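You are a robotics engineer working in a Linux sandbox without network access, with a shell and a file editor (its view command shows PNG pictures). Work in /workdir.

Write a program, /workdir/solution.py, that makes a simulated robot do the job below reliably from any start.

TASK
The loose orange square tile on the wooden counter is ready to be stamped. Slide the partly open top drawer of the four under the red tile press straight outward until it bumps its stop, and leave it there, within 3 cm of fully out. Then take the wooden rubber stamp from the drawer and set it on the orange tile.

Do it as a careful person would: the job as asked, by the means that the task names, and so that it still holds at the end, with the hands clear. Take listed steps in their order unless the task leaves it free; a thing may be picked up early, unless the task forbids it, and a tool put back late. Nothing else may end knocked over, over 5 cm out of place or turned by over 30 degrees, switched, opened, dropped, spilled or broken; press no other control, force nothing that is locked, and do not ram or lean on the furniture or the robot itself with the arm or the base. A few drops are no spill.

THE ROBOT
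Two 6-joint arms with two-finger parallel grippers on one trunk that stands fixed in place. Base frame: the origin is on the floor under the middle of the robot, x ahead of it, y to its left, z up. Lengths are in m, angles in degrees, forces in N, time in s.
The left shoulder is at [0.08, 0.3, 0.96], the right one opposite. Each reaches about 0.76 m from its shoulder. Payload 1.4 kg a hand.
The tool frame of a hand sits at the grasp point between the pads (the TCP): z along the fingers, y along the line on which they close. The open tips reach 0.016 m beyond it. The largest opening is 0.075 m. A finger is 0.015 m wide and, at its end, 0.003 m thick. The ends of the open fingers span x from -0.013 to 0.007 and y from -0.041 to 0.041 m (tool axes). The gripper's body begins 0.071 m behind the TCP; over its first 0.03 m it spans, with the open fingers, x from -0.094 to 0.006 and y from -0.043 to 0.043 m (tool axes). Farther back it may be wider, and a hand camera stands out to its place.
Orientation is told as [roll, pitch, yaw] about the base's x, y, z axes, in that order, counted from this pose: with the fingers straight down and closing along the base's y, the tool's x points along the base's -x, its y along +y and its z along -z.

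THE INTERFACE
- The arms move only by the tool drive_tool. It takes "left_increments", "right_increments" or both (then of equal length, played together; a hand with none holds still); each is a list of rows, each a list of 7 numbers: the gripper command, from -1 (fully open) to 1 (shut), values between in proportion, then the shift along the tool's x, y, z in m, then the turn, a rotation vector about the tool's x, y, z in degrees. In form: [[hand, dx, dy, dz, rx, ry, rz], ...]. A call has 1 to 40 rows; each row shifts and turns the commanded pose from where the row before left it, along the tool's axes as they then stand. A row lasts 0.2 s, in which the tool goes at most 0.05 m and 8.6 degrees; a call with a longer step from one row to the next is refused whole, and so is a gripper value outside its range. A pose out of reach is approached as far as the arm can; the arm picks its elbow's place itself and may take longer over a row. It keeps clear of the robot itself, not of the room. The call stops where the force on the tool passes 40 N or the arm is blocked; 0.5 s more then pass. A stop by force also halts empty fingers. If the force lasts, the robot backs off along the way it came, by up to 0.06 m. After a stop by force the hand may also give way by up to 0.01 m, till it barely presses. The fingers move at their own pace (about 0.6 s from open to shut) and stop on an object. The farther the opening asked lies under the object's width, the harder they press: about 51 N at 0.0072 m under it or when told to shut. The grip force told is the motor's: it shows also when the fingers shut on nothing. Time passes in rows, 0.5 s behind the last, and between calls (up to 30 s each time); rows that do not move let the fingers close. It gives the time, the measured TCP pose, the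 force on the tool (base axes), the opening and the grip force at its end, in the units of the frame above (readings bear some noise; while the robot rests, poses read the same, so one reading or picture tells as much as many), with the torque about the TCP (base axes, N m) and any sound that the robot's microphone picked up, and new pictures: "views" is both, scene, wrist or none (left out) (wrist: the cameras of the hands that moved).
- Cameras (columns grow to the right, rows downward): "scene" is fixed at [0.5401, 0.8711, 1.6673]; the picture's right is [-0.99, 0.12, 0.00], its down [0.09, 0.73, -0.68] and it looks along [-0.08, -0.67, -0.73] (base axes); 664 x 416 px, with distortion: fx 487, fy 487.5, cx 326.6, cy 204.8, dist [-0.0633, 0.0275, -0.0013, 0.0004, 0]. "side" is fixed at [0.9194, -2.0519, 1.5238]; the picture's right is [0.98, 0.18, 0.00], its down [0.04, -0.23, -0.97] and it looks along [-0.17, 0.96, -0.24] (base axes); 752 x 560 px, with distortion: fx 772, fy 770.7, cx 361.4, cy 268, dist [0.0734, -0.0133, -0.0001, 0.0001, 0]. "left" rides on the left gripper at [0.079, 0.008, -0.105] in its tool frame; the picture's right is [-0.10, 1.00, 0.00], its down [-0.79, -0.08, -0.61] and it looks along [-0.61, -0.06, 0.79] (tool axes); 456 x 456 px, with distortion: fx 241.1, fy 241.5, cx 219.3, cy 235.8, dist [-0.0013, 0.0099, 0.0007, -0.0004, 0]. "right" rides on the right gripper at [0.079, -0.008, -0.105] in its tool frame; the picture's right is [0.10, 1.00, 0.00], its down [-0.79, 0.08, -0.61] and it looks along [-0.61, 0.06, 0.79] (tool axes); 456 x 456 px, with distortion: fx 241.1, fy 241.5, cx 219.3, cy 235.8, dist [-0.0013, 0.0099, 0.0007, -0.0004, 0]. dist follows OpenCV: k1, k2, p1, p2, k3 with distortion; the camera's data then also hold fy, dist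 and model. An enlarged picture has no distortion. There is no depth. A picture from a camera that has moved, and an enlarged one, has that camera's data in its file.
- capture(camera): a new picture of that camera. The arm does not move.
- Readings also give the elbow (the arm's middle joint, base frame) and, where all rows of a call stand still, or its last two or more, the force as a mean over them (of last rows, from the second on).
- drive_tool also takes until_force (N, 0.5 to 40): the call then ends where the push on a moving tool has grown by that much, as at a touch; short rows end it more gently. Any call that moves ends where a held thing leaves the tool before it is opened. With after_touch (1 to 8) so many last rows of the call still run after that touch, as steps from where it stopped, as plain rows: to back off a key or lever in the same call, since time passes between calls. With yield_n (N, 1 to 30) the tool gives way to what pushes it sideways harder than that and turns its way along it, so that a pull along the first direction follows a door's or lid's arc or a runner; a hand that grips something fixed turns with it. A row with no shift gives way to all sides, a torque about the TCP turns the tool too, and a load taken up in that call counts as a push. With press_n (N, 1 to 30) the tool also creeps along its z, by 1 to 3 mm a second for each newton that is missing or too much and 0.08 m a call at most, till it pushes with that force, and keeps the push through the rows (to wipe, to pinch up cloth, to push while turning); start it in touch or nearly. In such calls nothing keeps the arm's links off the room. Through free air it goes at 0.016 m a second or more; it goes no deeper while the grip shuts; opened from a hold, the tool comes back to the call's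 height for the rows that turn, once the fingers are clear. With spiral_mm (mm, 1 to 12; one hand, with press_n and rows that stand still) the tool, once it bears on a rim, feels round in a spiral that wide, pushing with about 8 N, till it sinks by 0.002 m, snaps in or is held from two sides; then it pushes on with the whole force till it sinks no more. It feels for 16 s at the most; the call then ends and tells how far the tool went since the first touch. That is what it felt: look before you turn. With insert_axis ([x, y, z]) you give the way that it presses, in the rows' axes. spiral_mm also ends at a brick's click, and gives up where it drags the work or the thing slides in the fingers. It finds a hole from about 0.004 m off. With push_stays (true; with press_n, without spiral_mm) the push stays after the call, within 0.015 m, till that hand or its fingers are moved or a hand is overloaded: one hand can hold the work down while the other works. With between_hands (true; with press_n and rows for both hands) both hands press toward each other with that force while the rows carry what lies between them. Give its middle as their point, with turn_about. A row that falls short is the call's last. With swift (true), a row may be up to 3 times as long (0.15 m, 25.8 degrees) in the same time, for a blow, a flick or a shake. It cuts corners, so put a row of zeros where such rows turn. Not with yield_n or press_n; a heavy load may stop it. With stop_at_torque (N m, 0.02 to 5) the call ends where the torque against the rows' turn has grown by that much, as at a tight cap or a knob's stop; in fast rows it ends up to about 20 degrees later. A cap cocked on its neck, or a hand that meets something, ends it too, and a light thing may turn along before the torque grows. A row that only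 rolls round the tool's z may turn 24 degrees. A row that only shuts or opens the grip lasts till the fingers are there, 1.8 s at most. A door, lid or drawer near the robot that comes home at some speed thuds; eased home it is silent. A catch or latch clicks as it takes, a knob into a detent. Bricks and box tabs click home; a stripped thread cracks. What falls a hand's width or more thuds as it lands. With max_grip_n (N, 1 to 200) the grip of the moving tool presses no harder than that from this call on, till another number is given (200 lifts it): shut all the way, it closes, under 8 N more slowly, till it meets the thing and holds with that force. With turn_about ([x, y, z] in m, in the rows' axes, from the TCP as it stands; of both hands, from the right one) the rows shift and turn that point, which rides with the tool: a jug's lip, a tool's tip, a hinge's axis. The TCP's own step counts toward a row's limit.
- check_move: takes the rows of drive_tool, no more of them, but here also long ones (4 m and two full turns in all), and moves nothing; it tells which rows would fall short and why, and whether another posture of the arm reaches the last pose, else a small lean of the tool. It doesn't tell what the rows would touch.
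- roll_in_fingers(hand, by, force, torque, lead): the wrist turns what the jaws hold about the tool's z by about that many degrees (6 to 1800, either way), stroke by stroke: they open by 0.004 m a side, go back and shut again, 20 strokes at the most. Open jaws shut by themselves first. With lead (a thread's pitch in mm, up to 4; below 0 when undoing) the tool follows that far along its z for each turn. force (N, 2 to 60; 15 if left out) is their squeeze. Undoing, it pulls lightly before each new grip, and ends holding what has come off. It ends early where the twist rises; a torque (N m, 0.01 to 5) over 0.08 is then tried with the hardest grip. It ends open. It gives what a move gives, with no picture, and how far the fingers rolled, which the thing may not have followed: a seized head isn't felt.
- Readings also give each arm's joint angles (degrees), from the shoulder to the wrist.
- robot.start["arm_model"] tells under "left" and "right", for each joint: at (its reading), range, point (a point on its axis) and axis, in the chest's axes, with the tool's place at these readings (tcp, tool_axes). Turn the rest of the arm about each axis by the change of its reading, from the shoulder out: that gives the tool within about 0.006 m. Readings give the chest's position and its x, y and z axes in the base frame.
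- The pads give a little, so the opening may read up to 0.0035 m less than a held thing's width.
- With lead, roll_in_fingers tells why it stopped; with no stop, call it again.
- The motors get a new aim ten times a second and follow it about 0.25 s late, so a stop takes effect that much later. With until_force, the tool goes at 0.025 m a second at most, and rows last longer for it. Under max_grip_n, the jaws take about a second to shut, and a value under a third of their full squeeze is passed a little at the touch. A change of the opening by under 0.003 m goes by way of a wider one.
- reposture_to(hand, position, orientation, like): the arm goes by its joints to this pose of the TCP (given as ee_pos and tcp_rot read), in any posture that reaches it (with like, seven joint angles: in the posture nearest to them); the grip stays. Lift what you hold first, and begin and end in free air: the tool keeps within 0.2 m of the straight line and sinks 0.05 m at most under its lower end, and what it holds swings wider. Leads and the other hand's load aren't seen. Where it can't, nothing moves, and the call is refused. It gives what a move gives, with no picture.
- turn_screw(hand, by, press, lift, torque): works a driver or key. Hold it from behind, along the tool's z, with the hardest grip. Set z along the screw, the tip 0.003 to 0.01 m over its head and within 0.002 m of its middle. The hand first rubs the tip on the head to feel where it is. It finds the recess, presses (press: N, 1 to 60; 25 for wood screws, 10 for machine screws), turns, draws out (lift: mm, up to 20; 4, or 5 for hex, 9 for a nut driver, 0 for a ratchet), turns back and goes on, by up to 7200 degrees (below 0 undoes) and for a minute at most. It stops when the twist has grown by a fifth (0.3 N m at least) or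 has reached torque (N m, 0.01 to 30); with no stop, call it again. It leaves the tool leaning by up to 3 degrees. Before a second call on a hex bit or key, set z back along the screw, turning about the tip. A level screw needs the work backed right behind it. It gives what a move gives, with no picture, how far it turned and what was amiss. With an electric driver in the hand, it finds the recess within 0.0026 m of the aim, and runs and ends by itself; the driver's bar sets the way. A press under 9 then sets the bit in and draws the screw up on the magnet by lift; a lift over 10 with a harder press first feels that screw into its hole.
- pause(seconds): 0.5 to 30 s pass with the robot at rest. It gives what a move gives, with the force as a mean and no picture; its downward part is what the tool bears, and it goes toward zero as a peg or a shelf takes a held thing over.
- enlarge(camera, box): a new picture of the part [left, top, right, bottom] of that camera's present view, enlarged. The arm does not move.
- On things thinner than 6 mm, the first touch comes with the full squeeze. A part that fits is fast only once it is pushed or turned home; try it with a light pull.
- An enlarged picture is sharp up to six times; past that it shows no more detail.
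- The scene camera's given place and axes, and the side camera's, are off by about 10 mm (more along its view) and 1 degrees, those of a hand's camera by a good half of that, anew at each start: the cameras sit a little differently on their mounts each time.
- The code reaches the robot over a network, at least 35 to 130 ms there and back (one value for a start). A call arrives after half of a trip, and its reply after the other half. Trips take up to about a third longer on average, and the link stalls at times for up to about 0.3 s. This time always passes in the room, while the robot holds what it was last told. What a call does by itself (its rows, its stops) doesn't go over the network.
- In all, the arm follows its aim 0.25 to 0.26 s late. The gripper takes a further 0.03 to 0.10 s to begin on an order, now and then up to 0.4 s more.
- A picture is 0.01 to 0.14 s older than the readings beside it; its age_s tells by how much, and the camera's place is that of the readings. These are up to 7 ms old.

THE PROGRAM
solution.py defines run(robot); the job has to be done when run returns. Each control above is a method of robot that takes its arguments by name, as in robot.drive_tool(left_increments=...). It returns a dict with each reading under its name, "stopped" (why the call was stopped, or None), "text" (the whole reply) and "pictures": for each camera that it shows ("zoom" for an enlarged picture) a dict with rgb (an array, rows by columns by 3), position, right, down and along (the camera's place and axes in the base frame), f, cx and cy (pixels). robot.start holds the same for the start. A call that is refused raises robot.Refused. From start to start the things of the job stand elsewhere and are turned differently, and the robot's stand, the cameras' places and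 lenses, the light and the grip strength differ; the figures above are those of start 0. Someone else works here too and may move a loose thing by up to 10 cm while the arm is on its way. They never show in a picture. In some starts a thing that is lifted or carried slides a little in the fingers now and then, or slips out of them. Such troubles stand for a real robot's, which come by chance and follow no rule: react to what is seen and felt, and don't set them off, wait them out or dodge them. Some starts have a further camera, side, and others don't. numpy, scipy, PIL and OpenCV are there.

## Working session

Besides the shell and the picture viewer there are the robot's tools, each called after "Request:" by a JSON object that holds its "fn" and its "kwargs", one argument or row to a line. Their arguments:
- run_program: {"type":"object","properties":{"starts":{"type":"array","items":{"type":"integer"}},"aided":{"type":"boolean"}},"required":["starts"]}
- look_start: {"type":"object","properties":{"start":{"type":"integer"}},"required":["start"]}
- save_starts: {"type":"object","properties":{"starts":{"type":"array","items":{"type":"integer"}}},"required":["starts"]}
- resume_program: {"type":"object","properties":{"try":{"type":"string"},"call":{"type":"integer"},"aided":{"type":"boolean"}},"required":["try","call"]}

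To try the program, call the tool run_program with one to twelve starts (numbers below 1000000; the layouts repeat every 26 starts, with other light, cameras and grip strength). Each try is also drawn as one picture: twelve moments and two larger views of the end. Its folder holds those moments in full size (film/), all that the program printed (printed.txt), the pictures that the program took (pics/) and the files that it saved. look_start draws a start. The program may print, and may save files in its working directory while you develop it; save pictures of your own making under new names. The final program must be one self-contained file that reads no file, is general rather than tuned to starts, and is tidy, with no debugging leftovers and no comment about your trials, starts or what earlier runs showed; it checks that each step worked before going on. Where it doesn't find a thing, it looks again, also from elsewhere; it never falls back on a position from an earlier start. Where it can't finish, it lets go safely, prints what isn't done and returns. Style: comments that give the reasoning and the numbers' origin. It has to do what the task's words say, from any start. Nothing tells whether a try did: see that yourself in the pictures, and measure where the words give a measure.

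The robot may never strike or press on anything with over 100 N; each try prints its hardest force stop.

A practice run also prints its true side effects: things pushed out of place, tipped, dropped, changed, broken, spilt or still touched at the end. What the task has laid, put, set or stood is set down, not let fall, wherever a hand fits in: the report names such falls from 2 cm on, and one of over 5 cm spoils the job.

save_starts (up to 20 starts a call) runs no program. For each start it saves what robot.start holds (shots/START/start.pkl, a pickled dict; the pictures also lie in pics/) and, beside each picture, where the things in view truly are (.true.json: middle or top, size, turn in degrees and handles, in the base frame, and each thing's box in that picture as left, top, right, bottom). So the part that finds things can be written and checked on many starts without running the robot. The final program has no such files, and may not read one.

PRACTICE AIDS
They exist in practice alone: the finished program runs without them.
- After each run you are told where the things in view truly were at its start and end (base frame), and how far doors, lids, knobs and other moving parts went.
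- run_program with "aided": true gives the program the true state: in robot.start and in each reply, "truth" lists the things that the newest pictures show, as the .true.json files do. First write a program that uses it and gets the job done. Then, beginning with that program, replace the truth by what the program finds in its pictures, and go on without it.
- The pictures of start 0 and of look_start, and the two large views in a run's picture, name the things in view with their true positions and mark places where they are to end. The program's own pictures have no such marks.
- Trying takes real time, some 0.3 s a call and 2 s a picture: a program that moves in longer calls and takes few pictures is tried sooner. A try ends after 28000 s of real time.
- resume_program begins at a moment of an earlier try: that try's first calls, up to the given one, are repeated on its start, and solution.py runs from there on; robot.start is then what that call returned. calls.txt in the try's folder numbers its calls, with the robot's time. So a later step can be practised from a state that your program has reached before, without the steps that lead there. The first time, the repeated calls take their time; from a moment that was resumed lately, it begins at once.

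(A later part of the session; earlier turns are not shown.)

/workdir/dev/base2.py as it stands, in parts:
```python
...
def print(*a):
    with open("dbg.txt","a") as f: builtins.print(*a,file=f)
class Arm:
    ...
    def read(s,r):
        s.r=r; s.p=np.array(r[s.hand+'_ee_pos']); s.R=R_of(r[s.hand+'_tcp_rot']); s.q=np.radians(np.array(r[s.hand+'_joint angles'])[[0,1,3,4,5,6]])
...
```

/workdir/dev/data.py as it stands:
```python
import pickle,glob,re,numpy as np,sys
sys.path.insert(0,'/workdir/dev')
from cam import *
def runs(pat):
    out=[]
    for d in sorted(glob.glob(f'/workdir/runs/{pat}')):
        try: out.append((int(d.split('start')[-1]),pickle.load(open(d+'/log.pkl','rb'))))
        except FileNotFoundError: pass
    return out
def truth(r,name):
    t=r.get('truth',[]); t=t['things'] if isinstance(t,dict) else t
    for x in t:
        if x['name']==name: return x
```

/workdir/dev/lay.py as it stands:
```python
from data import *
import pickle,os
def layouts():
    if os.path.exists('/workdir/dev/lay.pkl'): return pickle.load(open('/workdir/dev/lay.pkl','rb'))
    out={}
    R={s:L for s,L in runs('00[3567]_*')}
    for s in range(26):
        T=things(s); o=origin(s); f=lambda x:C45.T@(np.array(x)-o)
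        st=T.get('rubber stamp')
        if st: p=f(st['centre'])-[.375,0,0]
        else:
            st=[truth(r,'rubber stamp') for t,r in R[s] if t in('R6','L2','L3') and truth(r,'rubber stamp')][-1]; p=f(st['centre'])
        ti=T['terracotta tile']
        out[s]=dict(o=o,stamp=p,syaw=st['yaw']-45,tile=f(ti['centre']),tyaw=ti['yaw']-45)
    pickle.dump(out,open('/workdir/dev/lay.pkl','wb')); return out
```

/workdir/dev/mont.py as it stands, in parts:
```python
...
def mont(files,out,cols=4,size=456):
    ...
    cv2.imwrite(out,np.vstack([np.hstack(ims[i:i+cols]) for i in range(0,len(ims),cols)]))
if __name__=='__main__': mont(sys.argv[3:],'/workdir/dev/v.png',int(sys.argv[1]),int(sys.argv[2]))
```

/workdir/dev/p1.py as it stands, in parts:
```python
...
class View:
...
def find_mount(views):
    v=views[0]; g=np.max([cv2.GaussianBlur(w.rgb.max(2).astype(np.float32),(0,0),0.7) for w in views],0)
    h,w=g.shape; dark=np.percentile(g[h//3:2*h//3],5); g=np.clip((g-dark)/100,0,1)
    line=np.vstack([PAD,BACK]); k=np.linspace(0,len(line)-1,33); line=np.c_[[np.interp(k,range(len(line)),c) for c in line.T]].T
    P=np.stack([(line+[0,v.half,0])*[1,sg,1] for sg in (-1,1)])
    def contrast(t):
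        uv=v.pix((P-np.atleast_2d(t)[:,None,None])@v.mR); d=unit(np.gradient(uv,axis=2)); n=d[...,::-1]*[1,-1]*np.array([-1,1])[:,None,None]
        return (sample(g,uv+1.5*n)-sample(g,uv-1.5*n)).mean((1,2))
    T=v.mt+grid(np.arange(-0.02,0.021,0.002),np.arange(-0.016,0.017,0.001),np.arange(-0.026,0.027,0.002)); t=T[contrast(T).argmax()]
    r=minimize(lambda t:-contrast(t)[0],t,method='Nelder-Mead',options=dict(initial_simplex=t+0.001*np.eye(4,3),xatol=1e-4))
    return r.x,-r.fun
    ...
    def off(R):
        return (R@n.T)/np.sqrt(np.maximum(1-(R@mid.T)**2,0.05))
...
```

```bash
mkdir -p /workdir/src; cd /workdir/src; cat > a_geometry.py <<'E'
"""Pull the top drawer under the tile press out to its stop and set its stamp on the orange tile.

Everything is found with the two hand cameras. Each picture is matched to the edges of the
furniture, whose shape is known but whose place is not. That gives the hand's true pose, and from
these poses both arms are calibrated as the job goes on, because their readings are off by
degrees. The right hand pulls the drawer. The left hand, on the tile's side, moves the stamp, with
a grip that is searched for, since the stamp may stand right under the edge of the counter.

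Poses are (position, axes) in the furniture's frame unless a comment says otherwise: the origin is
on the floor under the middle of the shut top drawer's handle, x points into the cabinet, y to the
left and z up. Lengths are in metres.
"""
import cv2
import numpy as np
from scipy.ndimage import map_coordinates
from scipy.optimize import least_squares, minimize
from scipy.spatial import ConvexHull
from scipy.spatial.transform import Rotation
from scipy.special import expit

INWARD, LEFT, UP = np.eye(3)


class Unfinished(Exception):
    """A step can't be done; the message says why."""


# ---------------------------------------------------------------------------------------- geometry

def turn(vector):
    """Rotation matrices for rotation vectors (radians)."""
    return Rotation.from_rotvec(vector).as_matrix()


def turn_of(axes):
    return Rotation.from_matrix(axes).as_rotvec()


def about(axis, angles):
    return turn(np.multiply.outer(angles, axis))


def rotate(axes, vectors):
    return (axes @ vectors[..., None])[..., 0]


def length(vectors):
    return np.linalg.norm(vectors, axis=-1)


def unit(vectors):
    return vectors / length(vectors)[..., None]


def grid(*values):
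    """All combinations of the values, one to a row."""
    return np.stack(np.meshgrid(*values, indexing='ij'), -1).reshape(-1, len(values))


def steps(limit, step):
    return np.arange(-limit, limit + step / 2, step)


def pointing(azimuth, dip, roll=0):
    """Tool axes for fingers that point this way (degrees); at roll 0 the camera hangs beneath."""
    angles = np.stack(np.broadcast_arrays(azimuth, np.subtract(dip, 90), np.negative(roll)), -1)
    return Rotation.from_euler('ZYZ', angles, degrees=True).as_matrix() @ np.diag([-1, 1, -1])


def hidden(eye, points, boxes):
    """Which points a box hides. Boxes are shrunk by 2 mm, so as not to hide their own edges."""
    sight = points - eye
    sight = np.where(np.abs(sight) < 1e-9, 1e-9, sight)[:, None]
    low, high = (boxes[..., 0] + 0.002 - eye) / sight, (boxes[..., 1] - 0.002 - eye) / sight
    enter, leave = np.minimum(low, high).max(-1), np.maximum(low, high).min(-1)
    return ((enter < leave) & (leave > 0) & (enter < 1)).any(1)


def box_distance(points, box):
    """Distance of points from a box, negative inside it."""
    box = np.asarray(box, points.dtype)
    x, y, z = (np.maximum(low - points[..., i], points[..., i] - high)
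               for i, (low, high) in enumerate(box))
    outside = np.sqrt(np.maximum(x, 0) ** 2 + np.maximum(y, 0) ** 2 + np.maximum(z, 0) ** 2)
    return outside + np.minimum(np.maximum(np.maximum(x, y), z), 0)


# ---------------------------------------------------------------------------- shapes of the things
# All sizes were measured in pictures from the hand cameras, to about a millimetre. A box is given
# by its ranges in x, y and z; the top drawer's parts are given as they stand when it is shut.

COUNTER_Z, FLOOR_Z, HANDLE_Z = 0.91, 0.759, 0.796       # counter top, drawer floor, top handle
TRAVEL = 0.475                                          # the runners' length from shut to the stop
FACE_X, HALF_WIDTH = 0.0396, 0.2573                     # the drawer fronts
TILE_SIDE, TILE_Z = 0.11, COUNTER_Z + 0.011

COUNTER = ((-0.0014, 0.62), (-1.5, 0.2806), (0.8715, COUNTER_Z))
PRESS_BASE = ((0.1226, 0.3792), (-0.0347, 0.132), (COUNTER_Z, 0.9248))
PRESS_HEAD = ((0.1723, 0.3433), (0.0272, 0.0804), (1.0776, 1.1281))
DRAWER_FRONT = ((FACE_X, 0.0568), (-HALF_WIDTH, HALF_WIDTH), (0.7282, 0.8674))
FIXED_BOXES = np.array([
    COUNTER, PRESS_BASE, PRESS_HEAD,
    ((0.303, 0.3433), (0.0272, 0.0804), (0.9248, 1.0776)),              # the press's column
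    ((FACE_X, 0.62), (-1.5, 0.2792), (0.1645, 0.7282)),                 # below the top drawer
    ((FACE_X, 0.62), (-1.5, -HALF_WIDTH), (0.7282, 0.8715)),            # to its right
    ((0.0568, 0.62), (HALF_WIDTH, 0.2792), (0.7282, 0.8715))])          # to its left
DRAWER_BOXES = np.array([
    DRAWER_FRONT,
    ((0.0568, 0.54), (0.2154, 0.2279), (0.745, 0.8374)),                # side walls
    ((0.0568, 0.54), (-0.2279, -0.2154), (0.745, 0.8374)),
    ((0.54, 0.554), (-0.2279, 0.2279), (0.745, 0.8374)),                # back wall
    ((0.0568, 0.54), (-0.2279, 0.2279), (0.745, FLOOR_Z))])
# Round parts of the press and the tile on its base, boxed generously; only for keeping clear.
PRESS_PARTS = np.array([
    ((0.13, 0.37), (-0.03, 0.127), (COUNTER_Z, 0.94)),
    ((0.14, 0.26), (-0.008, 0.112), (0.98, 1.005)),
    ((0.168, 0.4), (-0.02, 0.082), (COUNTER_Z, 1.4))])


def line(x, y, z):
    """The two ends of an edge along the one coordinate that is given as a range."""
    return np.array([np.broadcast_to(value, 2) for value in (x, y, z)]).T


def panel(x, y, z):
    return [line(x, side, z) for side in y] + [line(x, y, level) for level in z]


def box_edges(x, y, z):
    return panel(x[0], y, z) + panel(x[1], y, z) + [line(x, a, b) for a in y for b in z]


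FIXED_EDGES = np.array([
    *(line(-0.0014, (-0.7, 0.2806), z) for z in COUNTER[2]),
    *(line(COUNTER[0], 0.2806, z) for z in COUNTER[2]),
    line(-0.0014, 0.2806, COUNTER[2]),
    *(line(FACE_X, y, (0.1645, 0.7282)) for y in (0.2792, HALF_WIDTH, -0.2593, -0.633)),
    # The three lower drawers: seams, sunk panels and handles; then the door beside them.
    *(line(FACE_X, (-HALF_WIDTH, HALF_WIDTH), z) for z in (0.5818, 0.4488, 0.1645)),
    *panel(FACE_X, (-0.2217, 0.2217), (0.4829, 0.5483)),
    *panel(FACE_X, (-0.1983, 0.1983), (0.2307, 0.385)),
    *(line(0, (-0.104, 0.104), z) for z in (0.6537, 0.5121, 0.411)),
    *panel(FACE_X, (-0.559, -0.3286), (0.2425, 0.6577)),
    *box_edges(*PRESS_BASE), *box_edges(*PRESS_HEAD),
    *(line(x, y, (0.9248, 1.0776)) for x in (0.303, 0.3433) for y in PRESS_HEAD[1])])
DRAWER_EDGES = np.array([
    *box_edges(*DRAWER_FRONT),
    *panel(FACE_X, (-0.2217, 0.2217), (0.7662, 0.8313)),
    line(0, (-0.104, 0.104), HANDLE_Z),
    *(line((0.0568, 0.54), y, 0.8374) for y in (0.2154, 0.2279, -0.2154, -0.2279)),
    *(line((0.0568, 0.54), y, FLOOR_Z) for y in (0.2154, -0.2154)),
    *panel(0.54, (-0.2154, 0.2154), (FLOOR_Z, 0.8374))])


def furniture_boxes(opening):
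    return np.vstack([FIXED_BOXES, DRAWER_BOXES - opening * INWARD[:, None]])


def furniture_edges(opening):
    return np.vstack([FIXED_EDGES, DRAWER_EDGES - opening * INWARD])


def turned_part(*rings):
    """Points on a turned piece of wood, from (height, radius) pairs."""
    angles = np.linspace(0, 2 * np.pi, 20, endpoint=False)
    return np.array([(r * np.cos(a), r * np.sin(a), z) for z, r in rings for a in angles])


# The stamp, from the middle of its foot: a block with a pear-shaped knob, widest at KNOB.
KNOB, KNOB_RADIUS = 0.055 * UP, 0.0133
STAMP_BLOCK = grid([-0.025, 0.025], [-0.014, 0.014], [0.001, 0.017])
STAMP_NECK = turned_part((0.017, 0.0075), (0.035, 0.0056))
STAMP_HEAD = turned_part((0.035, 0.0056), (KNOB[2], KNOB_RADIUS), (0.0675, 0.0108), (0.071, 0))
STAMP_POINTS = np.vstack([STAMP_BLOCK, STAMP_HEAD[20:60:3]])
# It can rest on its foot, on a long side, or on a short end with the knob sunk by 17 degrees.
STAMP_RESTS = (np.eye(3), about(INWARD, np.radians(90)), about(LEFT, np.radians(107)))

# A finger's outline as its camera sees it (tool axes, y counted outward from the pad).
FINGER_OUTLINE = np.array([
    (-0.04, 0, -0.0284), (-0.03, 0, -0.0163), (-0.018, 0, 0.0024), (-0.011, 0, 0.0104),
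    (-0.004, 0, 0.016), (0.005, 0.0015, 0.016), (0.006, 0.0028, 0.01), (0.006, 0.0063, -0.01),
    (0.006, 0.0142, -0.03)])


def wire(corners, spacing):
    """Points along the edges and face diagonals of the convex body with these corners."""
    corners = np.array(corners, float)
    pairs = {tuple(sorted((face[i], face[i - 1])))
             for face in ConvexHull(corners).simplices for i in range(3)}
    points = np.vstack([
        np.linspace(corners[a], corners[b], int(length(corners[a] - corners[b]) / spacing) + 2)
        for a, b in sorted(pairs)])
    return points[np.unique(np.round(points / 0.005), axis=0, return_index=True)[1]]


# For keeping clear, a finger is three convex pieces between these cross-sections.
FINGER_TIP = [(0.005, 0, 0.016), (0.005, 0.002, 0.016), (-0.005, 0.001, 0.016)]
FINGER_WAIST = [(-0.025, 0, -0.008), (-0.025, 0.004, -0.008), (0.006, 0.006, -0.01),
                (0.006, 0, -0.01)]
FINGER_SHOULDER = [(-0.045, 0, -0.033), (-0.045, 0.012, -0.033), (-0.045, 0.022, -0.05),
                   (0.006, 0.022, -0.05), (0.006, 0, -0.05)]
FINGER = np.vstack([
    wire(FINGER_TIP + FINGER_WAIST, 0.012), wire(FINGER_WAIST + FINGER_SHOULDER, 0.012),
    wire([*FINGER_SHOULDER, *grid([-0.088], [0, 0.022], [-0.05, -0.066])], 0.02)])
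PALM = wire(grid([-0.094, 0.006], [-0.046, 0.046], [-0.06, -0.09]), 0.02)
# Balls (x, y, z, radius) for the gripper's motor, the camera's rod and the camera.
HAND_BALLS = np.array([*((-0.044, 0, z, 0.032) for z in np.arange(-0.2, -0.09, 0.02)),
                       *((x, 0, -0.12, 0.007) for x in np.arange(-0.01, 0.08, 0.015)),
                       (0.087, 0, -0.115, 0.021)])


def both_fingers(points, width):
    one = points + width / 2 * LEFT
    return np.stack([one * [1, -1, 1], one])

E
cat > b_vision.py <<'E'

# ---------------------------------------------------------------------------------------- pictures

def sample(image, pixels):
    return map_coordinates(image, [pixels[..., 1], pixels[..., 0]], order=1, output=float)


class View:
    """A hand camera's picture without its distortion.

    eye and axes, the camera's pose in the furniture's frame, are filled in once they are known.
    """

    def __init__(self, picture, width):
        self.focal = np.array([picture['f'], picture.get('fy', picture['f'])], float)
        self.centre = np.array([picture['cx'], picture['cy']], float)
        self.size = np.array(picture['rgb'].shape[1::-1])
        lens = np.vstack([np.c_[np.diag(self.focal), self.centre], UP])
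        source = cv2.initUndistortRectifyMap(
            lens, np.array(picture.get('dist', np.zeros(5)), float), None, lens,
            tuple(map(int, self.size)), cv2.CV_32FC2)[0]
        self.rgb = cv2.remap(np.ascontiguousarray(picture['rgb']), source, None, cv2.INTER_CUBIC,
                             borderMode=cv2.BORDER_REPLICATE)
        self.free = ((source > 2) & (source < self.size - 3)).all(-1).astype(np.float32)
        self.width = width
        self.eye = self.axes = None

    def pixels(self, points):
        """Where points, given in the camera's frame, show."""
        return points[..., :2] / np.maximum(points[..., 2:], 1e-3) * self.focal + self.centre

    def project(self, points):
        return self.pixels((points - self.eye) @ self.axes)

    def rays(self, pixels):
        flat = (pixels - self.centre) / self.focal
        return unit(np.concatenate([flat, np.ones_like(flat[..., :1])], -1))

    def mask_hand(self, mount, mount_axes):
        """Take what the camera's own fingers and palm cover out of the usable part."""
        finger = np.vstack([FINGER_OUTLINE, grid([-0.06, 0.008], [0, 0.023], [-0.05, -0.068])])
        palm = grid([-0.09, 0.008], [-0.05, 0.05], [-0.055, -0.09])
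        covered = np.zeros(self.free.shape, np.uint8)
        for part in (*both_fingers(finger, self.width), palm):
            corners = np.clip(self.pixels((part - mount) @ mount_axes), -3000, 3000)
            cv2.fillConvexPoly(covered, cv2.convexHull(corners.astype(np.int32)), 1)
        covered[int(self.pixels(([0.008, 0, -0.072] - mount) @ mount_axes)[1]):] = 1
        self.free[cv2.dilate(covered, np.ones((7, 7), np.uint8)) > 0] = 0

    def sees(self, points, boxes):
        return (sample(self.free, self.project(points)) > 0.9) & ~hidden(self.eye, points, boxes)

    def tint(self):
        """log(red/green) and log(green/blue) of each pixel; neither depends much on the light."""
        logs = np.log(cv2.GaussianBlur(self.rgb.astype(np.float32), (0, 0), 0.6) + 4)
        return logs[..., :2] - logs[..., 1:]


def find_mount(views, mount, mount_axes):
    """The camera's true place in the tool frame, from the outline of the dark, open fingers.

    Only the fingers are dark in all of the views. The told place can be 15 mm off.
    """
    bright = np.max([cv2.GaussianBlur(v.rgb.max(2).astype(np.float32), (0, 0), 0.7)
                     for v in views], 0)
    third = len(bright) // 3
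    bright = np.clip((bright - np.percentile(bright[third:2 * third], 5)) / 100, 0, 1)
    along = np.linspace(0, len(FINGER_OUTLINE) - 1, 33)
    outline = np.array([np.interp(along, range(len(c)), c) for c in FINGER_OUTLINE.T]).T
    outline = both_fingers(outline, views[0].width)

    def contrast(places):
        pixels = views[0].pixels((outline - np.atleast_2d(places)[:, None, None]) @ mount_axes)
        outward = unit(np.gradient(pixels, axis=2))[..., ::-1] * [[[-1.5, 1.5]], [[1.5, -1.5]]]
        return (sample(bright, pixels + outward) - sample(bright, pixels - outward)).mean((1, 2))

    places = mount + grid(steps(0.02, 0.002), steps(0.016, 0.001), steps(0.026, 0.002))
    best = places[contrast(places).argmax()]
    fit = minimize(lambda place: -contrast(place)[0], best, method='Nelder-Mead',
                   options={'initial_simplex': best + 0.001 * np.eye(4, 3), 'xatol': 1e-4})
    # A true outline has a contrast of 0.6 or more on this scale.
    return fit.x if -fit.fun > 0.35 else mount


# --------------------------------------------------------------------------- finding the furniture

def room_axes(view, guess, turns, doubt):
    """The camera's axes that make the most straight edges run along x, y or z.

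    The search tries the guess turned by each of turns; doubt (radians) is how good the guess is.
    """
    found = [np.zeros((0, 2, 2))]
    for grey in (cv2.cvtColor(view.rgb, cv2.COLOR_RGB2GRAY), view.rgb[..., 2].copy()):
        grey = cv2.resize(grey, None, fx=2, fy=2, interpolation=cv2.INTER_CUBIC)
        ends = cv2.createLineSegmentDetector(cv2.LSD_REFINE_STD, 0.6, 0.6, 1.0).detect(grey)[0]
        if ends is not None:
            found.append(ends.reshape(-1, 2, 2) / 2 - 0.25)
    ends = np.vstack(found)
    sizes = length(ends[:, 0] - ends[:, 1])
    keep = (sizes > 14) & (sample(view.free, np.linspace(ends[:, 0], ends[:, 1], 7)).mean(0) > 0.6)
    if keep.sum() < 4:
        return guess
    rays, sizes = view.rays(ends[keep]), sizes[keep]
    normals, middles = unit(np.cross(rays[:, 0], rays[:, 1])), unit(rays.sum(1))

    def misses(axes):
        """The angle by which each edge misses the vanishing point of each axis."""
        return np.abs(axes @ normals.T) / np.sqrt(np.maximum(1 - (axes @ middles.T) ** 2, 0.05))

    tried = turns @ guess
    votes = np.exp(-0.5 * (misses(tried).min(1) / 0.025) ** 2) @ sizes
    axes = tried[(votes - 10 * (length(turn_of(turns)) / doubt) ** 2).argmax()]
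    for tolerance in (0.03, 0.02, 0.015, 0.01, 0.01, 0.007, 0.007, 0.007):
        miss = misses(axes)
        weights = sizes ** 2 * np.exp(-0.5 * (miss.min(0) / (tolerance + 0.25 / sizes)) ** 2)
        planes, directions = normals @ axes.T, np.eye(3)[miss.argmin(0)]
        slopes = np.cross(planes, directions)
        pull = (slopes.T * weights) @ (planes * directions).sum(1)
        pull += turn_of(axes @ guess.T) / doubt ** 2
        stiffness = (slopes.T * weights) @ slopes + np.eye(3) * (50 + doubt ** -2)
        axes = turn(-np.linalg.solve(stiffness, pull)) @ axes
    return axes


def edge_maps(view):
    """For x, y and z: how clearly an edge runs along that axis at each pixel, from 0 to 1."""
    logs = cv2.GaussianBlur(np.log(view.rgb.astype(np.float32) + 25), (0, 0), 0.7)
    dx, dy = cv2.Sobel(logs, -1, 1, 0) / 8, cv2.Sobel(logs, -1, 0, 1) / 8
    pixels = np.indices(view.size).T
    maps = []
    for axis in view.axes:
        run = unit(axis[:2] * view.focal + (view.centre - pixels) * axis[2] + 1e-9)
        x, y = run[..., :1], run[..., 1:]
        across = np.maximum(np.abs(dy * x - dx * y) - 1.5 * np.abs(dx * x + dy * y), 0).max(2)
        maps.append(across / (across + 0.025) * view.free)
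    return np.array(maps, np.float32)


def blurred(maps, pixels):
    return np.array([cv2.GaussianBlur(one, (0, 0), pixels) for one in maps])


def edge_points(view, eye, edges, boxes):
    """Points six pixels apart on the edges that show from eye, and the axis of each one's edge."""
    spans = edges[:, 1] - edges[:, 0]
    points = edges[:, :1] + np.linspace(0, 1, 121)[1::2, None] * spans[:, None]
    pixels = view.pixels((points - eye) @ view.axes)
    marks = np.cumsum(np.minimum(length(np.gradient(pixels, axis=1)), 6), 1) // 6
    edge, step = np.nonzero((np.diff(marks, prepend=0) > 0) & (sample(view.free, pixels) > 0.9))
    keep = ~hidden(eye, points[edge, step], boxes)
    return points[edge, step][keep], np.abs(spans).argmax(1)[edge[keep]]


def edge_strength(view, maps, points, runs, eyes, axes, order=1):
    pixels = view.pixels((points - eyes[..., None, :]) @ axes)
    where = [np.broadcast_to(runs, pixels.shape[:-1]), pixels[..., 1], pixels[..., 0]]
    return map_coordinates(maps, where, order=order)


def search_eye(view, height):
    """Where in front of the furniture the camera is, given its axes and about its height.

    Returns the evidence and the place. Each point of an edge counts for the edge strength beyond
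    0.2, which is what a point gets by chance.
    """
    maps = blurred(edge_maps(view), 2.5)
    boxes = furniture_boxes(TRAVEL / 4)
    near = grid(np.arange(-0.045, 0.05, 0.01), np.arange(-0.045, 0.05, 0.01), steps(0.016, 0.008))
    best = (-np.inf, None)
    for cell in grid(np.arange(-0.85, -0.1, 0.1), np.arange(-0.65, 0.7, 0.1), [height]):
        points, runs = edge_points(view, cell, FIXED_EDGES, boxes)
        evidence = (edge_strength(view, maps, points, runs, cell + near, view.axes, 0) - 0.2).sum(1)
        if evidence.max() > best[0]:
            best = (evidence.max(), cell + near[evidence.argmax()])
    return best


def fit_edges(view, edges, boxes, doubt):
    """Lay the edges on the picture by moving view.eye, good to doubt, and view.axes a little.

    Returns the mean edge strength, or 0 where too few edges show.
    """
    maps, guess, axes = edge_maps(view), view.eye, view.axes
    points, runs = edge_points(view, guess, edges, boxes)
    if len(points) < 60:
        return 0.0
    shifts = grid(*[steps(1.6 * doubt, 0.4 * doubt)] * 3)
    coarse = edge_strength(view, blurred(maps, 2), points, runs, guess + shifts, axes).mean(1)
    shift = shifts[(coarse - 0.004 * (length(shifts) / doubt) ** 2).argmax()]
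    maps = blurred(maps, 1.2)

    def pose(x):        # a unit of x moves the edges by about a pixel
        return guess + shift + 0.002 * x[:3], turn(0.004 * x[3:]) @ axes

    def strength(x):
        return edge_strength(view, maps, points, runs, *pose(x)).mean()

    def cost(x):
        return 0.002 * (length(pose(x)[0] - guess) / doubt) ** 2 + 5e-4 * x[3:] @ x[3:] - strength(x)

    x = minimize(cost, np.zeros(6), options={'eps': 0.02, 'maxiter': 30, 'gtol': 1e-4}).x
    view.eye, view.axes = pose(x)
    return strength(x)


def find_opening(view, openings):
    """Which of the openings the top drawer shows, or None if it doesn't show clearly."""
    maps = blurred(edge_maps(view), 1.5)
    # Only edges across the runners move in the picture.
    edges = DRAWER_EDGES[DRAWER_EDGES[:, 0, 0] == DRAWER_EDGES[:, 1, 0]]
    evidence = []
    for opening in openings:
        points, runs = edge_points(view, view.eye, edges - opening * INWARD, furniture_boxes(opening))
        evidence.append((edge_strength(view, maps, points, runs, view.eye, view.axes) - 0.2).sum())
    return openings[np.argmax(evidence)] if max(evidence) > 10 else None


# ------------------------------------------------------------------ finding the tile and the stamp
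# Tints under white light: counter (0.18, 0.22), tile (0.44, 0.48), the stamp's block (0.33, 0.9),
# its knob (0.61, 1.8). The ruler has less red (0.1) and the press and the pencil have more (1).

def colour_cast(view, boxes):
    """How far this camera's tints are from those under white light, going by the counter."""
    points = grid(np.arange(0.01, 0.6, 0.01), np.arange(-0.3, 0.28, 0.01), [COUNTER_Z])
    pixels = view.project(points[view.sees(points, boxes)]).astype(int)
    if len(pixels) < 500:
        return None
    return np.median(view.tint()[pixels[:, 1], pixels[:, 0]], 0) - [0.18, 0.22]


def colours(view, cast):
    """How much each pixel looks like the tile, the stamp and the stamp's knob, from 0 to 1."""
    red, yellow = np.moveaxis(view.tint() - cast.astype(np.float32), -1, 0)
    stamp = expit((yellow - red - 0.25) / 0.05) * expit((red - 0.2) / 0.025)
    stamp *= expit((0.85 - red) / 0.05)
    tile = expit((red - 0.33) / 0.02) * expit((0.65 - red) / 0.03) * expit((yellow - 0.25) / 0.04)
    return tile * (1 - stamp), stamp, stamp * expit((red - 0.47) / 0.03)


def find_tile(view, cast, boxes):
    """The pose of the middle of the tile's top, or None.

    The counter is redrawn from above, and a square that is orange inside and not orange around
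    is tried at each place and turn. What the hand, the press or the stamp hide counts for nothing.
    """
    cell = 0.0025
    xs, ys = np.arange(-0.06, 0.62, cell), np.arange(-0.5, 0.34, cell)
    points = grid(xs, ys, [TILE_Z])
    tile, stamp, _ = colours(view, cast)
    pixels = view.project(points)
    seen = view.sees(points, boxes) * (1 - sample(stamp, pixels))
    orange, seen = (a.reshape(len(xs), -1).astype(np.float32)
                    for a in (sample(tile, pixels) * seen, seen))
    offsets = grid(steps(0.1, cell), steps(0.1, cell))
    best = (0, None)
    for yaw in np.radians(np.arange(0, 90, 3)):
        reach = np.abs(offsets @ about(UP, yaw)[:2, :2]).max(1).reshape(81, 81) - TILE_SIDE / 2
        inside, rim = ((m / m.sum()).astype(np.float32)
                       for m in (reach < 0, (reach > 0.003) & (reach < 0.018)))
        fit = cv2.filter2D(2 * orange - seen, -1, inside - 0.5 * rim, borderType=cv2.BORDER_CONSTANT)
        i, j = np.unravel_index(fit.argmax(), fit.shape)
        if fit[i, j] > best[0]:
            share = [cv2.filter2D(a, -1, inside, borderType=cv2.BORDER_CONSTANT)[i, j]
                     for a in (orange, seen)]
            best = (fit[i, j], np.array([xs[i], ys[j], TILE_Z]), about(UP, yaw), *share)
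    # The whole tile with its surroundings would score 1.5; half of that fixes its place.
    if best[0] < 0.75 or best[3] < 0.85 * best[4]:
        return None
    return best[1:3]


class StampMatch:
    """Compares the stamp's outline with the picture around one point, redrawn at 1.5 mm a cell."""
    CELLS, CELL = 100, 0.0015

    def __init__(self, view, cast, middle, boxes, level):
        self.eye, distance = view.eye, length(middle - view.eye)
        ahead = (middle - view.eye) / distance
        right = unit(np.cross(view.axes[:, 1], ahead))
        self.axes = np.c_[right, np.cross(ahead, right), ahead]
        self.focal = distance / self.CELL
        cells = np.indices((self.CELLS, self.CELLS)).T.reshape(-1, 2) - self.CELLS / 2
        rays = np.c_[cells / self.focal, np.ones(len(cells))] @ self.axes.T
        # Nothing beneath the surface at level, which the stamp is on or over, can hide it.
        depth = np.minimum(distance, abs(view.eye[2] - level - 0.005) / np.maximum(-rays[:, 2], 1e-6))
        points = view.eye + rays * depth[:, None]
        self.seen = view.sees(points, boxes).reshape(self.CELLS, -1, 1).astype(np.float32)
        pixels = view.project(points).reshape(self.CELLS, -1, 2)
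        self.picture = np.dstack([sample(c, pixels) for c in colours(view, cast)[1:]]) * self.seen

    def draw(self, foot, axes):
        """Two layers: the cells that the stamp covers, and those in which its knob shows."""
        canvas = np.zeros((3 * self.CELLS, 3 * self.CELLS, 2), np.uint8)
        parts = [(STAMP_BLOCK, (255, 0)), (STAMP_NECK, (255, 255)), (STAMP_HEAD, (255, 255))]
        from_below = (self.eye - foot) @ axes[:, 2] < STAMP_BLOCK[:, 2].max()
        for points, colour in parts[::-1] if from_below else parts:
            local = (points @ axes.T + foot - self.eye) @ self.axes
            cells = local[:, :2] / np.maximum(local[:, 2:], 0.01) * self.focal + self.CELLS / 2
            corners = cv2.convexHull(np.round((3 * cells + 1) * 16).astype(np.int32))
            cv2.fillConvexPoly(canvas, corners, colour, shift=4)
        return cv2.resize(canvas, self.seen.shape[:2], interpolation=cv2.INTER_AREA) / 255

    def overlap(self, foot, axes):
        """Intersection over union of the drawing and of what the picture shows near it."""
        drawn = self.draw(foot, axes)
        near = cv2.dilate(drawn[..., 0], np.ones((11, 11)))[..., None]
        shown = drawn * self.seen
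        union = np.maximum(shown, self.picture * near).sum()
        return np.minimum(shown, self.picture).sum() / max(union, 0.45 * drawn.sum(), 1)

    def fit(self, foot, axes, doubts):
        """The pose nearby that fits best; doubts limit the knob's shifts and the turns about it."""
        def pose(x):
            turned = turn(x[3:]) @ axes
            return foot + (axes - turned) @ KNOB + x[:3], turned

        def misfit(x, blur):
            difference = self.draw(*pose(x)) * self.seen - self.picture
            return cv2.GaussianBlur(difference, (0, 0), blur)[::2, ::2].ravel()

        x, nudges = np.zeros(6), np.diag([0.001] * 3 + [0.04] * 3)
        prior = np.diag(0.1 / np.square(doubts))
        for blur in (4, 4, 3, 2, 2, 1.2, 1.2, 1.2):
            slopes = np.array([(misfit(x + n, blur) - misfit(x - n, blur)) / (2 * n.sum())
                               for n in nudges])
            x -= np.linalg.solve(slopes @ slopes.T + prior, slopes @ misfit(x, blur) + prior @ x)
        return self.overlap(*pose(x)), pose(x)


def supports(opening):
    """The surfaces that the stamp can rest on, as (height, x range, y range)."""
    return [(FLOOR_Z, (0.0568 - opening, 0.54 - opening), (-0.2154, 0.2154)),
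            (COUNTER_Z, *COUNTER[:2]), (0.93, *PRESS_BASE[:2])]


def inside_tile(point, tile):
    """How far inside the tile's rim a point is, seen from above."""
    return TILE_SIDE / 2 - np.abs((point - tile[0]) @ tile[1])[:2].max()


def find_stamp(view, cast, opening, tile):
    """The pose of the stamp's foot where it stands or lies on the furniture, or None."""
    boxes = furniture_boxes(opening)
    blobs = (colours(view, cast)[2] * view.free > 0.5).astype(np.uint8)
    blobs = cv2.morphologyEx(blobs, cv2.MORPH_OPEN, np.ones((3, 3), np.uint8))
    _, _, stats, middles = cv2.connectedComponentsWithStats(blobs)
    found = [(0.6, None)]       # a true match overlaps by 0.7 or more
    for blob in 1 + np.argsort(-stats[1:, cv2.CC_STAT_AREA])[:5]:
        ray = view.axes @ view.rays(middles[blob])
        for level, xs, ys in supports(opening):
            for rest in STAMP_RESTS:
                # The middle of the knob's patch lies 48 mm up the stamp.
                height = 0.048 * rest[2, 2] - (STAMP_POINTS @ rest[2]).min() + 0.001 * rest[2, 2]
                distance = (level + height - view.eye[2]) / min(ray[2], -1e-6)
                knob = view.eye + distance * ray
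                if tile and level == COUNTER_Z and inside_tile(knob, tile) > -0.005:
                    distance += (TILE_Z - level) / min(ray[2], -1e-6)
                    knob = view.eye + distance * ray
                # The knob shows 5 to 10 square centimetres, less if it is partly hidden.
                area = stats[blob, cv2.CC_STAT_AREA] * (distance / view.focal[0]) ** 2
                if (distance < 0.05 or not 2e-4 < area < 25e-4
                        or box_distance(knob, (xs, ys, (0, 2))) > 0.03):
                    continue
                match = StampMatch(view, cast, knob - 0.012 * rest[2, 2] * UP, boxes, level)
                poses = [(knob - 0.048 * axes[:, 2], axes)
                         for axes in about(UP, np.radians(np.arange(0, 360, 15))) @ rest]
                overlaps = [match.overlap(*pose) for pose in poses]
                if max(overlaps) > 0.35:
                    found.append(match.fit(*poses[np.argmax(overlaps)],
                                           (0.02, 0.02, 1e-4, 0.005, 0.005, 1)))
    return max(found, key=lambda one: one[0])[1]

E
cat > /workdir/dev/u1.py <<'E'
import sys,time; sys.path.insert(0,'/workdir/dev')
from lay import *; from mont import mont
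exec(open('/workdir/src/a_geometry.py').read()+open('/workdir/src/b_vision.py').read())
np.set_printoptions(precision=1,suppress=True,linewidth=220)
def tool_axes(rpy): return Rotation.from_euler('xyz',rpy,degrees=True).as_matrix()@np.diag([-1.,1,-1])
import p1; M,ALL=pickle.load(open('/workdir/dev/views2.pkl','rb')); OLD={(v.s,v.tag):v for v in ALL}; LY=layouts()
def getview(s,L,tag):
    h='left' if tag[0]=='L' else 'right'; r=dict(L)[tag]; o=OLD[s,tag]; v=View(r['pictures'][h],r[h+'_width']); v.mask_hand(o.mt,o.mR); v.eye,v.axes=o.cn,o.Rn; return v,o
E
cat > /workdir/dev/u2.py <<'E'
exec(open('/workdir/dev/u1.py').read())
for s,L in runs('00[567]_*'):
    if (s,'L1') not in OLD: continue
    l=LY[s]; txt='%2d'%s; t0=time.time(); cast={}
    for tag in ('L1','R1','L2','L3','R6'):
        v,o=getview(s,L,tag); op=0.1 if tag[1]=='1' else 0.475; B=furniture_boxes(op); c=colour_cast(v,B)
        cast.setdefault(tag[0],c if c is not None else np.zeros(2)); txt+=' |%s %s'%(tag,'-' if c is None else '%d,%d'%tuple(c*100))
        if tag in('L1','L2'):
            t=find_tile(v,cast[tag[0]],B); txt+=' T'+('None' if t is None else str((t[0]-l['tile'])[:2]*1000))
        if tag[1]!='1':
            t=find_stamp(v,cast[tag[0]],op,None); txt+=' S'+('None' if t is None else str((t[0]-np.r_[l['stamp'][:2],.759])*1000)+'%d'%((np.degrees(turn_of(t[1])[2])-l['syaw']+90)%180-90)+('' if t[1][2,2]>.9 else 'LYING'))
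    print(txt,'%.1f'%(time.time()-t0))
E
cd /workdir; python dev/u2.py
```

```text
 0 |L1 2,0 T[-1. -2.] |R1 -5,-6 |L2 2,0 T[-3.5 -7. ] S[ 1.9 -4.7 -0.1]-20 |L3 1,-2 S[ 2.9 -6.5 -0.1]-13 |R6 -1,-2 SNone 1.8
25 |L1 1,-2 T[-5.  2.] |R1 0,-5 |L2 2,-1 T[-2.5 -0.5] S[ 1.3 -4.1 -0.1]1 |L3 0,-4 S[ 2.1 -4.1 -0.1]-12 |R6 1,-3 SNone 1.6
 1 |L1 10,3 T[-4.6  0.9] |R1 0,-2 |L2 11,5 T[ 0.4 -1.6] S[ 2.1 -3.7 -0.1]13 |L3 9,2 S[ 3.3 -3.4 -0.1]-1 |R6 2,2 S[ 5.   1.9 -0. ]-28 1.6
10 |L1 3,-1 T[-0.8  0.8] |R1 6,-1 |L2 3,0 T[-3.3 -1.7] S[ 2.3 -3.4 -0.1]6 |L3 1,-3 S[ 2.4 -3.1 -0.1]-3 |R6 6,0 S[ 4.1  0.9 -0.1]-28 1.8
11 |L1 1,-4 T[-2.4 -2.1] |R1 -1,-9 |L2 2,-4 T[-4.9 -7.1] S[ 0.1 -1.1 -0. ]25 |L3 1,-6 S[ 2.9 -3.1 -0.1]3 |R6 0,-6 SNone 1.6
12 |L1 1,-2 T[-4.5  6. ] |R1 1,-4 |L2 1,-1 T[ 0.5 -1.5] S[-4.6  9.9 13.9]0LYING |L3 0,-4 S[ 2.3 -2.5 -0.1]-9 |R6 2,-2 SNone 1.9
13 |L1 5,0 TNone |R1 6,-3 |L2 5,1 T[-2.4 -2.8] S[ 2.8 -4.3 -0. ]5 |L3 3,-1 S[ 3.5 -4.7 -0.1]11 |R6 9,1 S[150.1  16.3  29.3]-27LYING 1.7
14 |L1 1,1 T[-1.8 -2. ] |R1 2,-2 |L2 2,3 T[-1.8 -7. ] S[ 1.7 -4.5 -0.1]11 |L3 1,0 S[ 2.4 -4.3 -0.1]-3 |R6 5,0 SNone 1.6
15 |L1 -2,-4 T[-5.   0.1] |R1 -4,-10 |L2 -1,-2 T[-7.5 -4.9] S[-5.3  6.5 13.3]0LYING |L3 -3,-4 S[ 2.6 -3.2 -0.1]-13 |R6 -8,-7 SNone 1.7
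17 |L1 -3,-4 T[-5.2 -0.7] |R1 -2,-6 |L2 -3,-3 T[-0.2 -3.2] S[ 3.  -4.3 -0.1]-13 |L3 -5,-6 S[ 4.1 -3.8 -0.1]-9 |R6 0,-4 SNone 1.5
18 |L1 -3,-4 TNone |R1 -3,-7 |L2 -2,-3 T[ 0.6 -1.1] SNone |L3 -7,-5 S[ 452.7 -157.8  165.2]71LYING |R6 0,-4 SNone 1.6
19 |L1 7,0 T[-4.4  2.4] |R1 3,-3 |L2 8,2 T[ 0.6 -2.6] S[-4.8  7.5 13.4]-6LYING |L3 6,0 S[ 2.9 -3.3 -0.1]-10 |R6 5,0 S[ 4.1  0.7 -0. ]-11 1.6
 3 |L1 -1,-3 T[-3.8 -2.8] |R1 0,-5 |L2 0,-1 T[-1.3 -2.8] S[ 2.2 -3.5 -0.1]12 |L3 -2,-4 S[ 4.3 -3.6 -0.1]-1 |R6 0,-2 SNone 1.6
 4 |L1 3,-3 T[-2.6 -1.4] |R1 -3,-8 |L2 3,-2 T[-2.6 -3.9] S[ 3.2 -5.5 -0.1]16 |L3 2,-5 S[ 2.6 -6.5 -0.1]-9 |R6 0,-5 SNone 1.3
20 |L1 0,-6 TNone |R1 -7,-10 |L2 0,-4 T[-4.8  3.4] S[-6.3  5.5 13.3]-14LYING |L3 -2,-6 S[ 1.6 -3.9 -0.1]-8 |R6 -2,-6 SNone 1.5
22 |L1 6,0 TNone |R1 2,-4 |L2 6,1 T[-5.  -0.2] S[-2.6  4.8 13.1]-14LYING |L3 5,0 S[ 2.8 -4.3 -0. ]8 |R6 5,0 SNone 1.7
23 |L1 4,1 T[-1.9  0.8] |R1 2,-4 |L2 5,3 T[-1.9 -1.7] S[ 2.8 -3.6 -0.1]-9 |L3 3,0 S[ 2.1 -3.3 -0.1]-5 |R6 4,0 S[ 4.5  1.  -0.1]15 1.7
 8 |L1 5,6 T[-1.9 -0.9] |R1 2,0 |L2 5,7 TNone S[ 2.1 -4.6 -0.1]4 |L3 3,4 S[ 1.8 -6.3 -0. ]9 |R6 3,2 SNone 1.9
```

```bash
cat > /workdir/dev/u3.py <<'E'
exec(open('/workdir/dev/u1.py').read())
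ims=[]; RR=dict(runs('00[567]_*'))
for s,tag in [(0,'L2'),(12,'L2'),(18,'L3'),(20,'L2'),(17,'L2'),(8,'L3'),(4,'R6'),(1,'R6')]:
    L=RR[s]; l=LY[s]; v,o=getview(s,L,tag[0]+'1'); c=colour_cast(v,furniture_boxes(0.1)); v,o=getview(s,L,tag); B=furniture_boxes(.475)
    foot=np.r_[l['stamp'][:2],.759]; m=StampMatch(v,c,foot+[0,0,.035],B,.759); d=m.draw(foot,about(UP,np.radians(l['syaw'])))
    cells=np.indices((100,100)).T.reshape(-1,2)-50; px=v.project(v.eye+np.c_[cells/m.focal,np.ones(len(cells))]@m.axes.T).reshape(100,100,2).astype(np.float32)
    T=v.tint()-c; rm=lambda a:cv2.remap(np.ascontiguousarray(a),px,None,cv2.INTER_LINEAR); g=lambda a:np.repeat(np.clip(a*255,0,255).astype(np.uint8)[...,None],3,2)
    row=[rm(v.rgb[:,:,::-1]),g(rm(T[...,0])),g(rm(T[...,1])/2),(np.dstack([d[...,0],m.picture[...,1],m.picture[...,0]])*255).astype(np.uint8)]
    ims+=[r[20:80,20:80] for r in row]
mont(ims,'/workdir/dev/v.png',8,230)
E
cd /workdir; python dev/u3.py
```

```text
(no output)
```

View /workdir/dev/v.png

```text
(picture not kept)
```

```bash
cd /workdir; python - <<'E'
s=open('src/b_vision.py').read()
old=s[s.index("        self.picture = np.dstack([sample(c, pixels) for c in colours"):s.index("    def draw(self, foot, axes):")]
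new='''        tint = np.dstack([sample(layer, pixels) for layer in np.moveaxis(view.tint() - cast, -1, 0)])
        tint = np.minimum(tint, 0.8)
        # Blur and highlights eat into what surely is the stamp, so the cells around that count by
        # how far their tint has gone from the background's toward the stamp's.
        sure = (sample(colours(view, cast)[1], pixels)[..., None] * self.seen > 0.5).astype(float)
        around = cv2.dilate(sure, cv2.getStructuringElement(cv2.MORPH_ELLIPSE, (11, 11)))[..., None]

        def spread(where, cells):
            weight = cv2.GaussianBlur(where, (0, 0), cells)[..., None]
            return cv2.GaussianBlur(tint * where, (0, 0), cells) / (weight + 1e-9)

        behind, stamp = spread(self.seen * (1 - around), 5), spread(sure, 2)
        share = ((tint - behind) * (stamp - behind)).sum(-1) / (length(stamp - behind) ** 2 + 1e-4)
        covered = expit((share - 0.45) / 0.1) * (around * self.seen)[..., 0]
        knob = expit((np.where(share > 0.8, tint[..., 0], stamp[..., 0]) - 0.46) / 0.03)
        self.picture = np.dstack([covered, covered * knob])

'''
open('src/b_vision.py','w').write(s.replace(old,new))
E
cat > dev/u4.py <<'E'
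exec(open('/workdir/dev/u1.py').read())
np.set_printoptions(precision=4,suppress=True)
MS=[]
for s,L in runs('00[567]_*'):
    if (s,'L1') not in OLD: continue
    l=LY[s]
    for tag in ('L2','L3','R6'):
        v,o=getview(s,L,tag[0]+'1'); c=colour_cast(v,furniture_boxes(0.1)); v,o=getview(s,L,tag); B=furniture_boxes(.475)
        foot=np.r_[l['stamp'][:2],.759]; m=StampMatch(v,c if c is not None else np.zeros(2),foot+[0,0,.035],B,.759); MS.append([m,foot,about(UP,np.radians(l['syaw'])),foot.copy(),tag,s])
def setshape(x):
    global STAMP_BLOCK,STAMP_NECK,STAMP_HEAD
    a,b,z0,z1,r0,h1,r1,h2,r2,h3,r3,h4=x
    STAMP_BLOCK=grid([-a,a],[-b,b],[z0,z1]); STAMP_NECK=turned_part((z1,r0),(h1,r1)); STAMP_HEAD=turned_part((h1,r1),(h2,r2),(h3,r3),(h4,0))
x=np.array([.025,.014,.004,.017,.0075,.035,.0056,.055,.0133,.0675,.0108,.071]); x0=x.copy()
def res(x):
    setshape(x); return np.concatenate([cv2.GaussianBlur(m.draw(f,R)*m.seen-m.picture,(0,0),1.2)[::2,::2].ravel() for m,f,R,_,t,_ in MS if t!='R6'])
for it in range(3):
    setshape(x); ov=[]
    for e in MS:
        o,(f,R)=e[0].fit(e[1],e[2],(0.02,0.02,1e-4,.005,.005,1)); e[1],e[2]=f,R; ov.append(o)
    for t in ('L2','L3','R6'):
        d=np.array([e[1]-e[3] for e in MS if e[4]==t]); print(t,d.mean(0),d.std(0),np.percentile([o for o,e in zip(ov,MS) if e[4]==t],[0,50]), np.std([(np.degrees(turn_of(e[2])[2])-LY[e[5]]['syaw']+90)%180-90 for e in MS if e[4]==t]))
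    J=np.array([(res(x+d*5e-4)-res(x-d*5e-4))/1e-3 for d in np.eye(12)]); x=x-np.linalg.solve(J@J.T+1e5*np.eye(12),J@res(x)+1e5*(x-x0)); print(x)
setshape(x)
mont([(np.dstack([m.draw(f,R)[...,0],m.picture[...,1],m.picture[...,0]])*255).astype(np.uint8)[15:85,15:85] for m,f,R,*_ in MS[:48]],'/workdir/dev/v.png',12,130)
E
python dev/u4.py
```

```text
L2 [ 0.0019 -0.0035 -0.    ] [0.0005 0.0006 0.    ] [0.7706 0.8318] 5.27124934261355
L3 [ 0.0015 -0.0036 -0.    ] [0.001 0.001 0.   ] [0.8265 0.8701] 3.7110736769389674
R6 [ 0.0037  0.0005 -0.    ] [0.001  0.0006 0.    ] [0.6149 0.7921] 7.593466791802411
[0.0242 0.0127 0.0035 0.0165 0.0074 0.0356 0.0048 0.056  0.0126 0.0674 0.0103 0.071 ]
L2 [ 0.0019 -0.0034 -0.    ] [0.0005 0.0006 0.    ] [0.8193 0.8808] 2.5199399718042117
L3 [ 0.0014 -0.0035 -0.    ] [0.001 0.001 0.   ] [0.871  0.8988] 1.423046777927128
R6 [ 0.0037  0.0005 -0.    ] [0.001  0.0006 0.    ] [0.6586 0.8349] 4.420995834613845
[0.024  0.0119 0.0028 0.0167 0.0075 0.0358 0.0047 0.0561 0.0125 0.0674 0.0104 0.071 ]
L2 [ 0.0019 -0.0034 -0.    ] [0.0005 0.0006 0.    ] [0.823  0.8898] 2.0557965733756203
L3 [ 0.0014 -0.0034 -0.    ] [0.001 0.001 0.   ] [0.8778 0.899 ] 0.8478766974933364
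R6 [ 0.0039  0.0005 -0.0001] [0.001  0.0006 0.    ] [0.6629 0.8381] 3.3495791295822928
[0.0239 0.0117 0.0026 0.0169 0.0075 0.036  0.0047 0.0562 0.0125 0.0674 0.0103 0.071 ]
```

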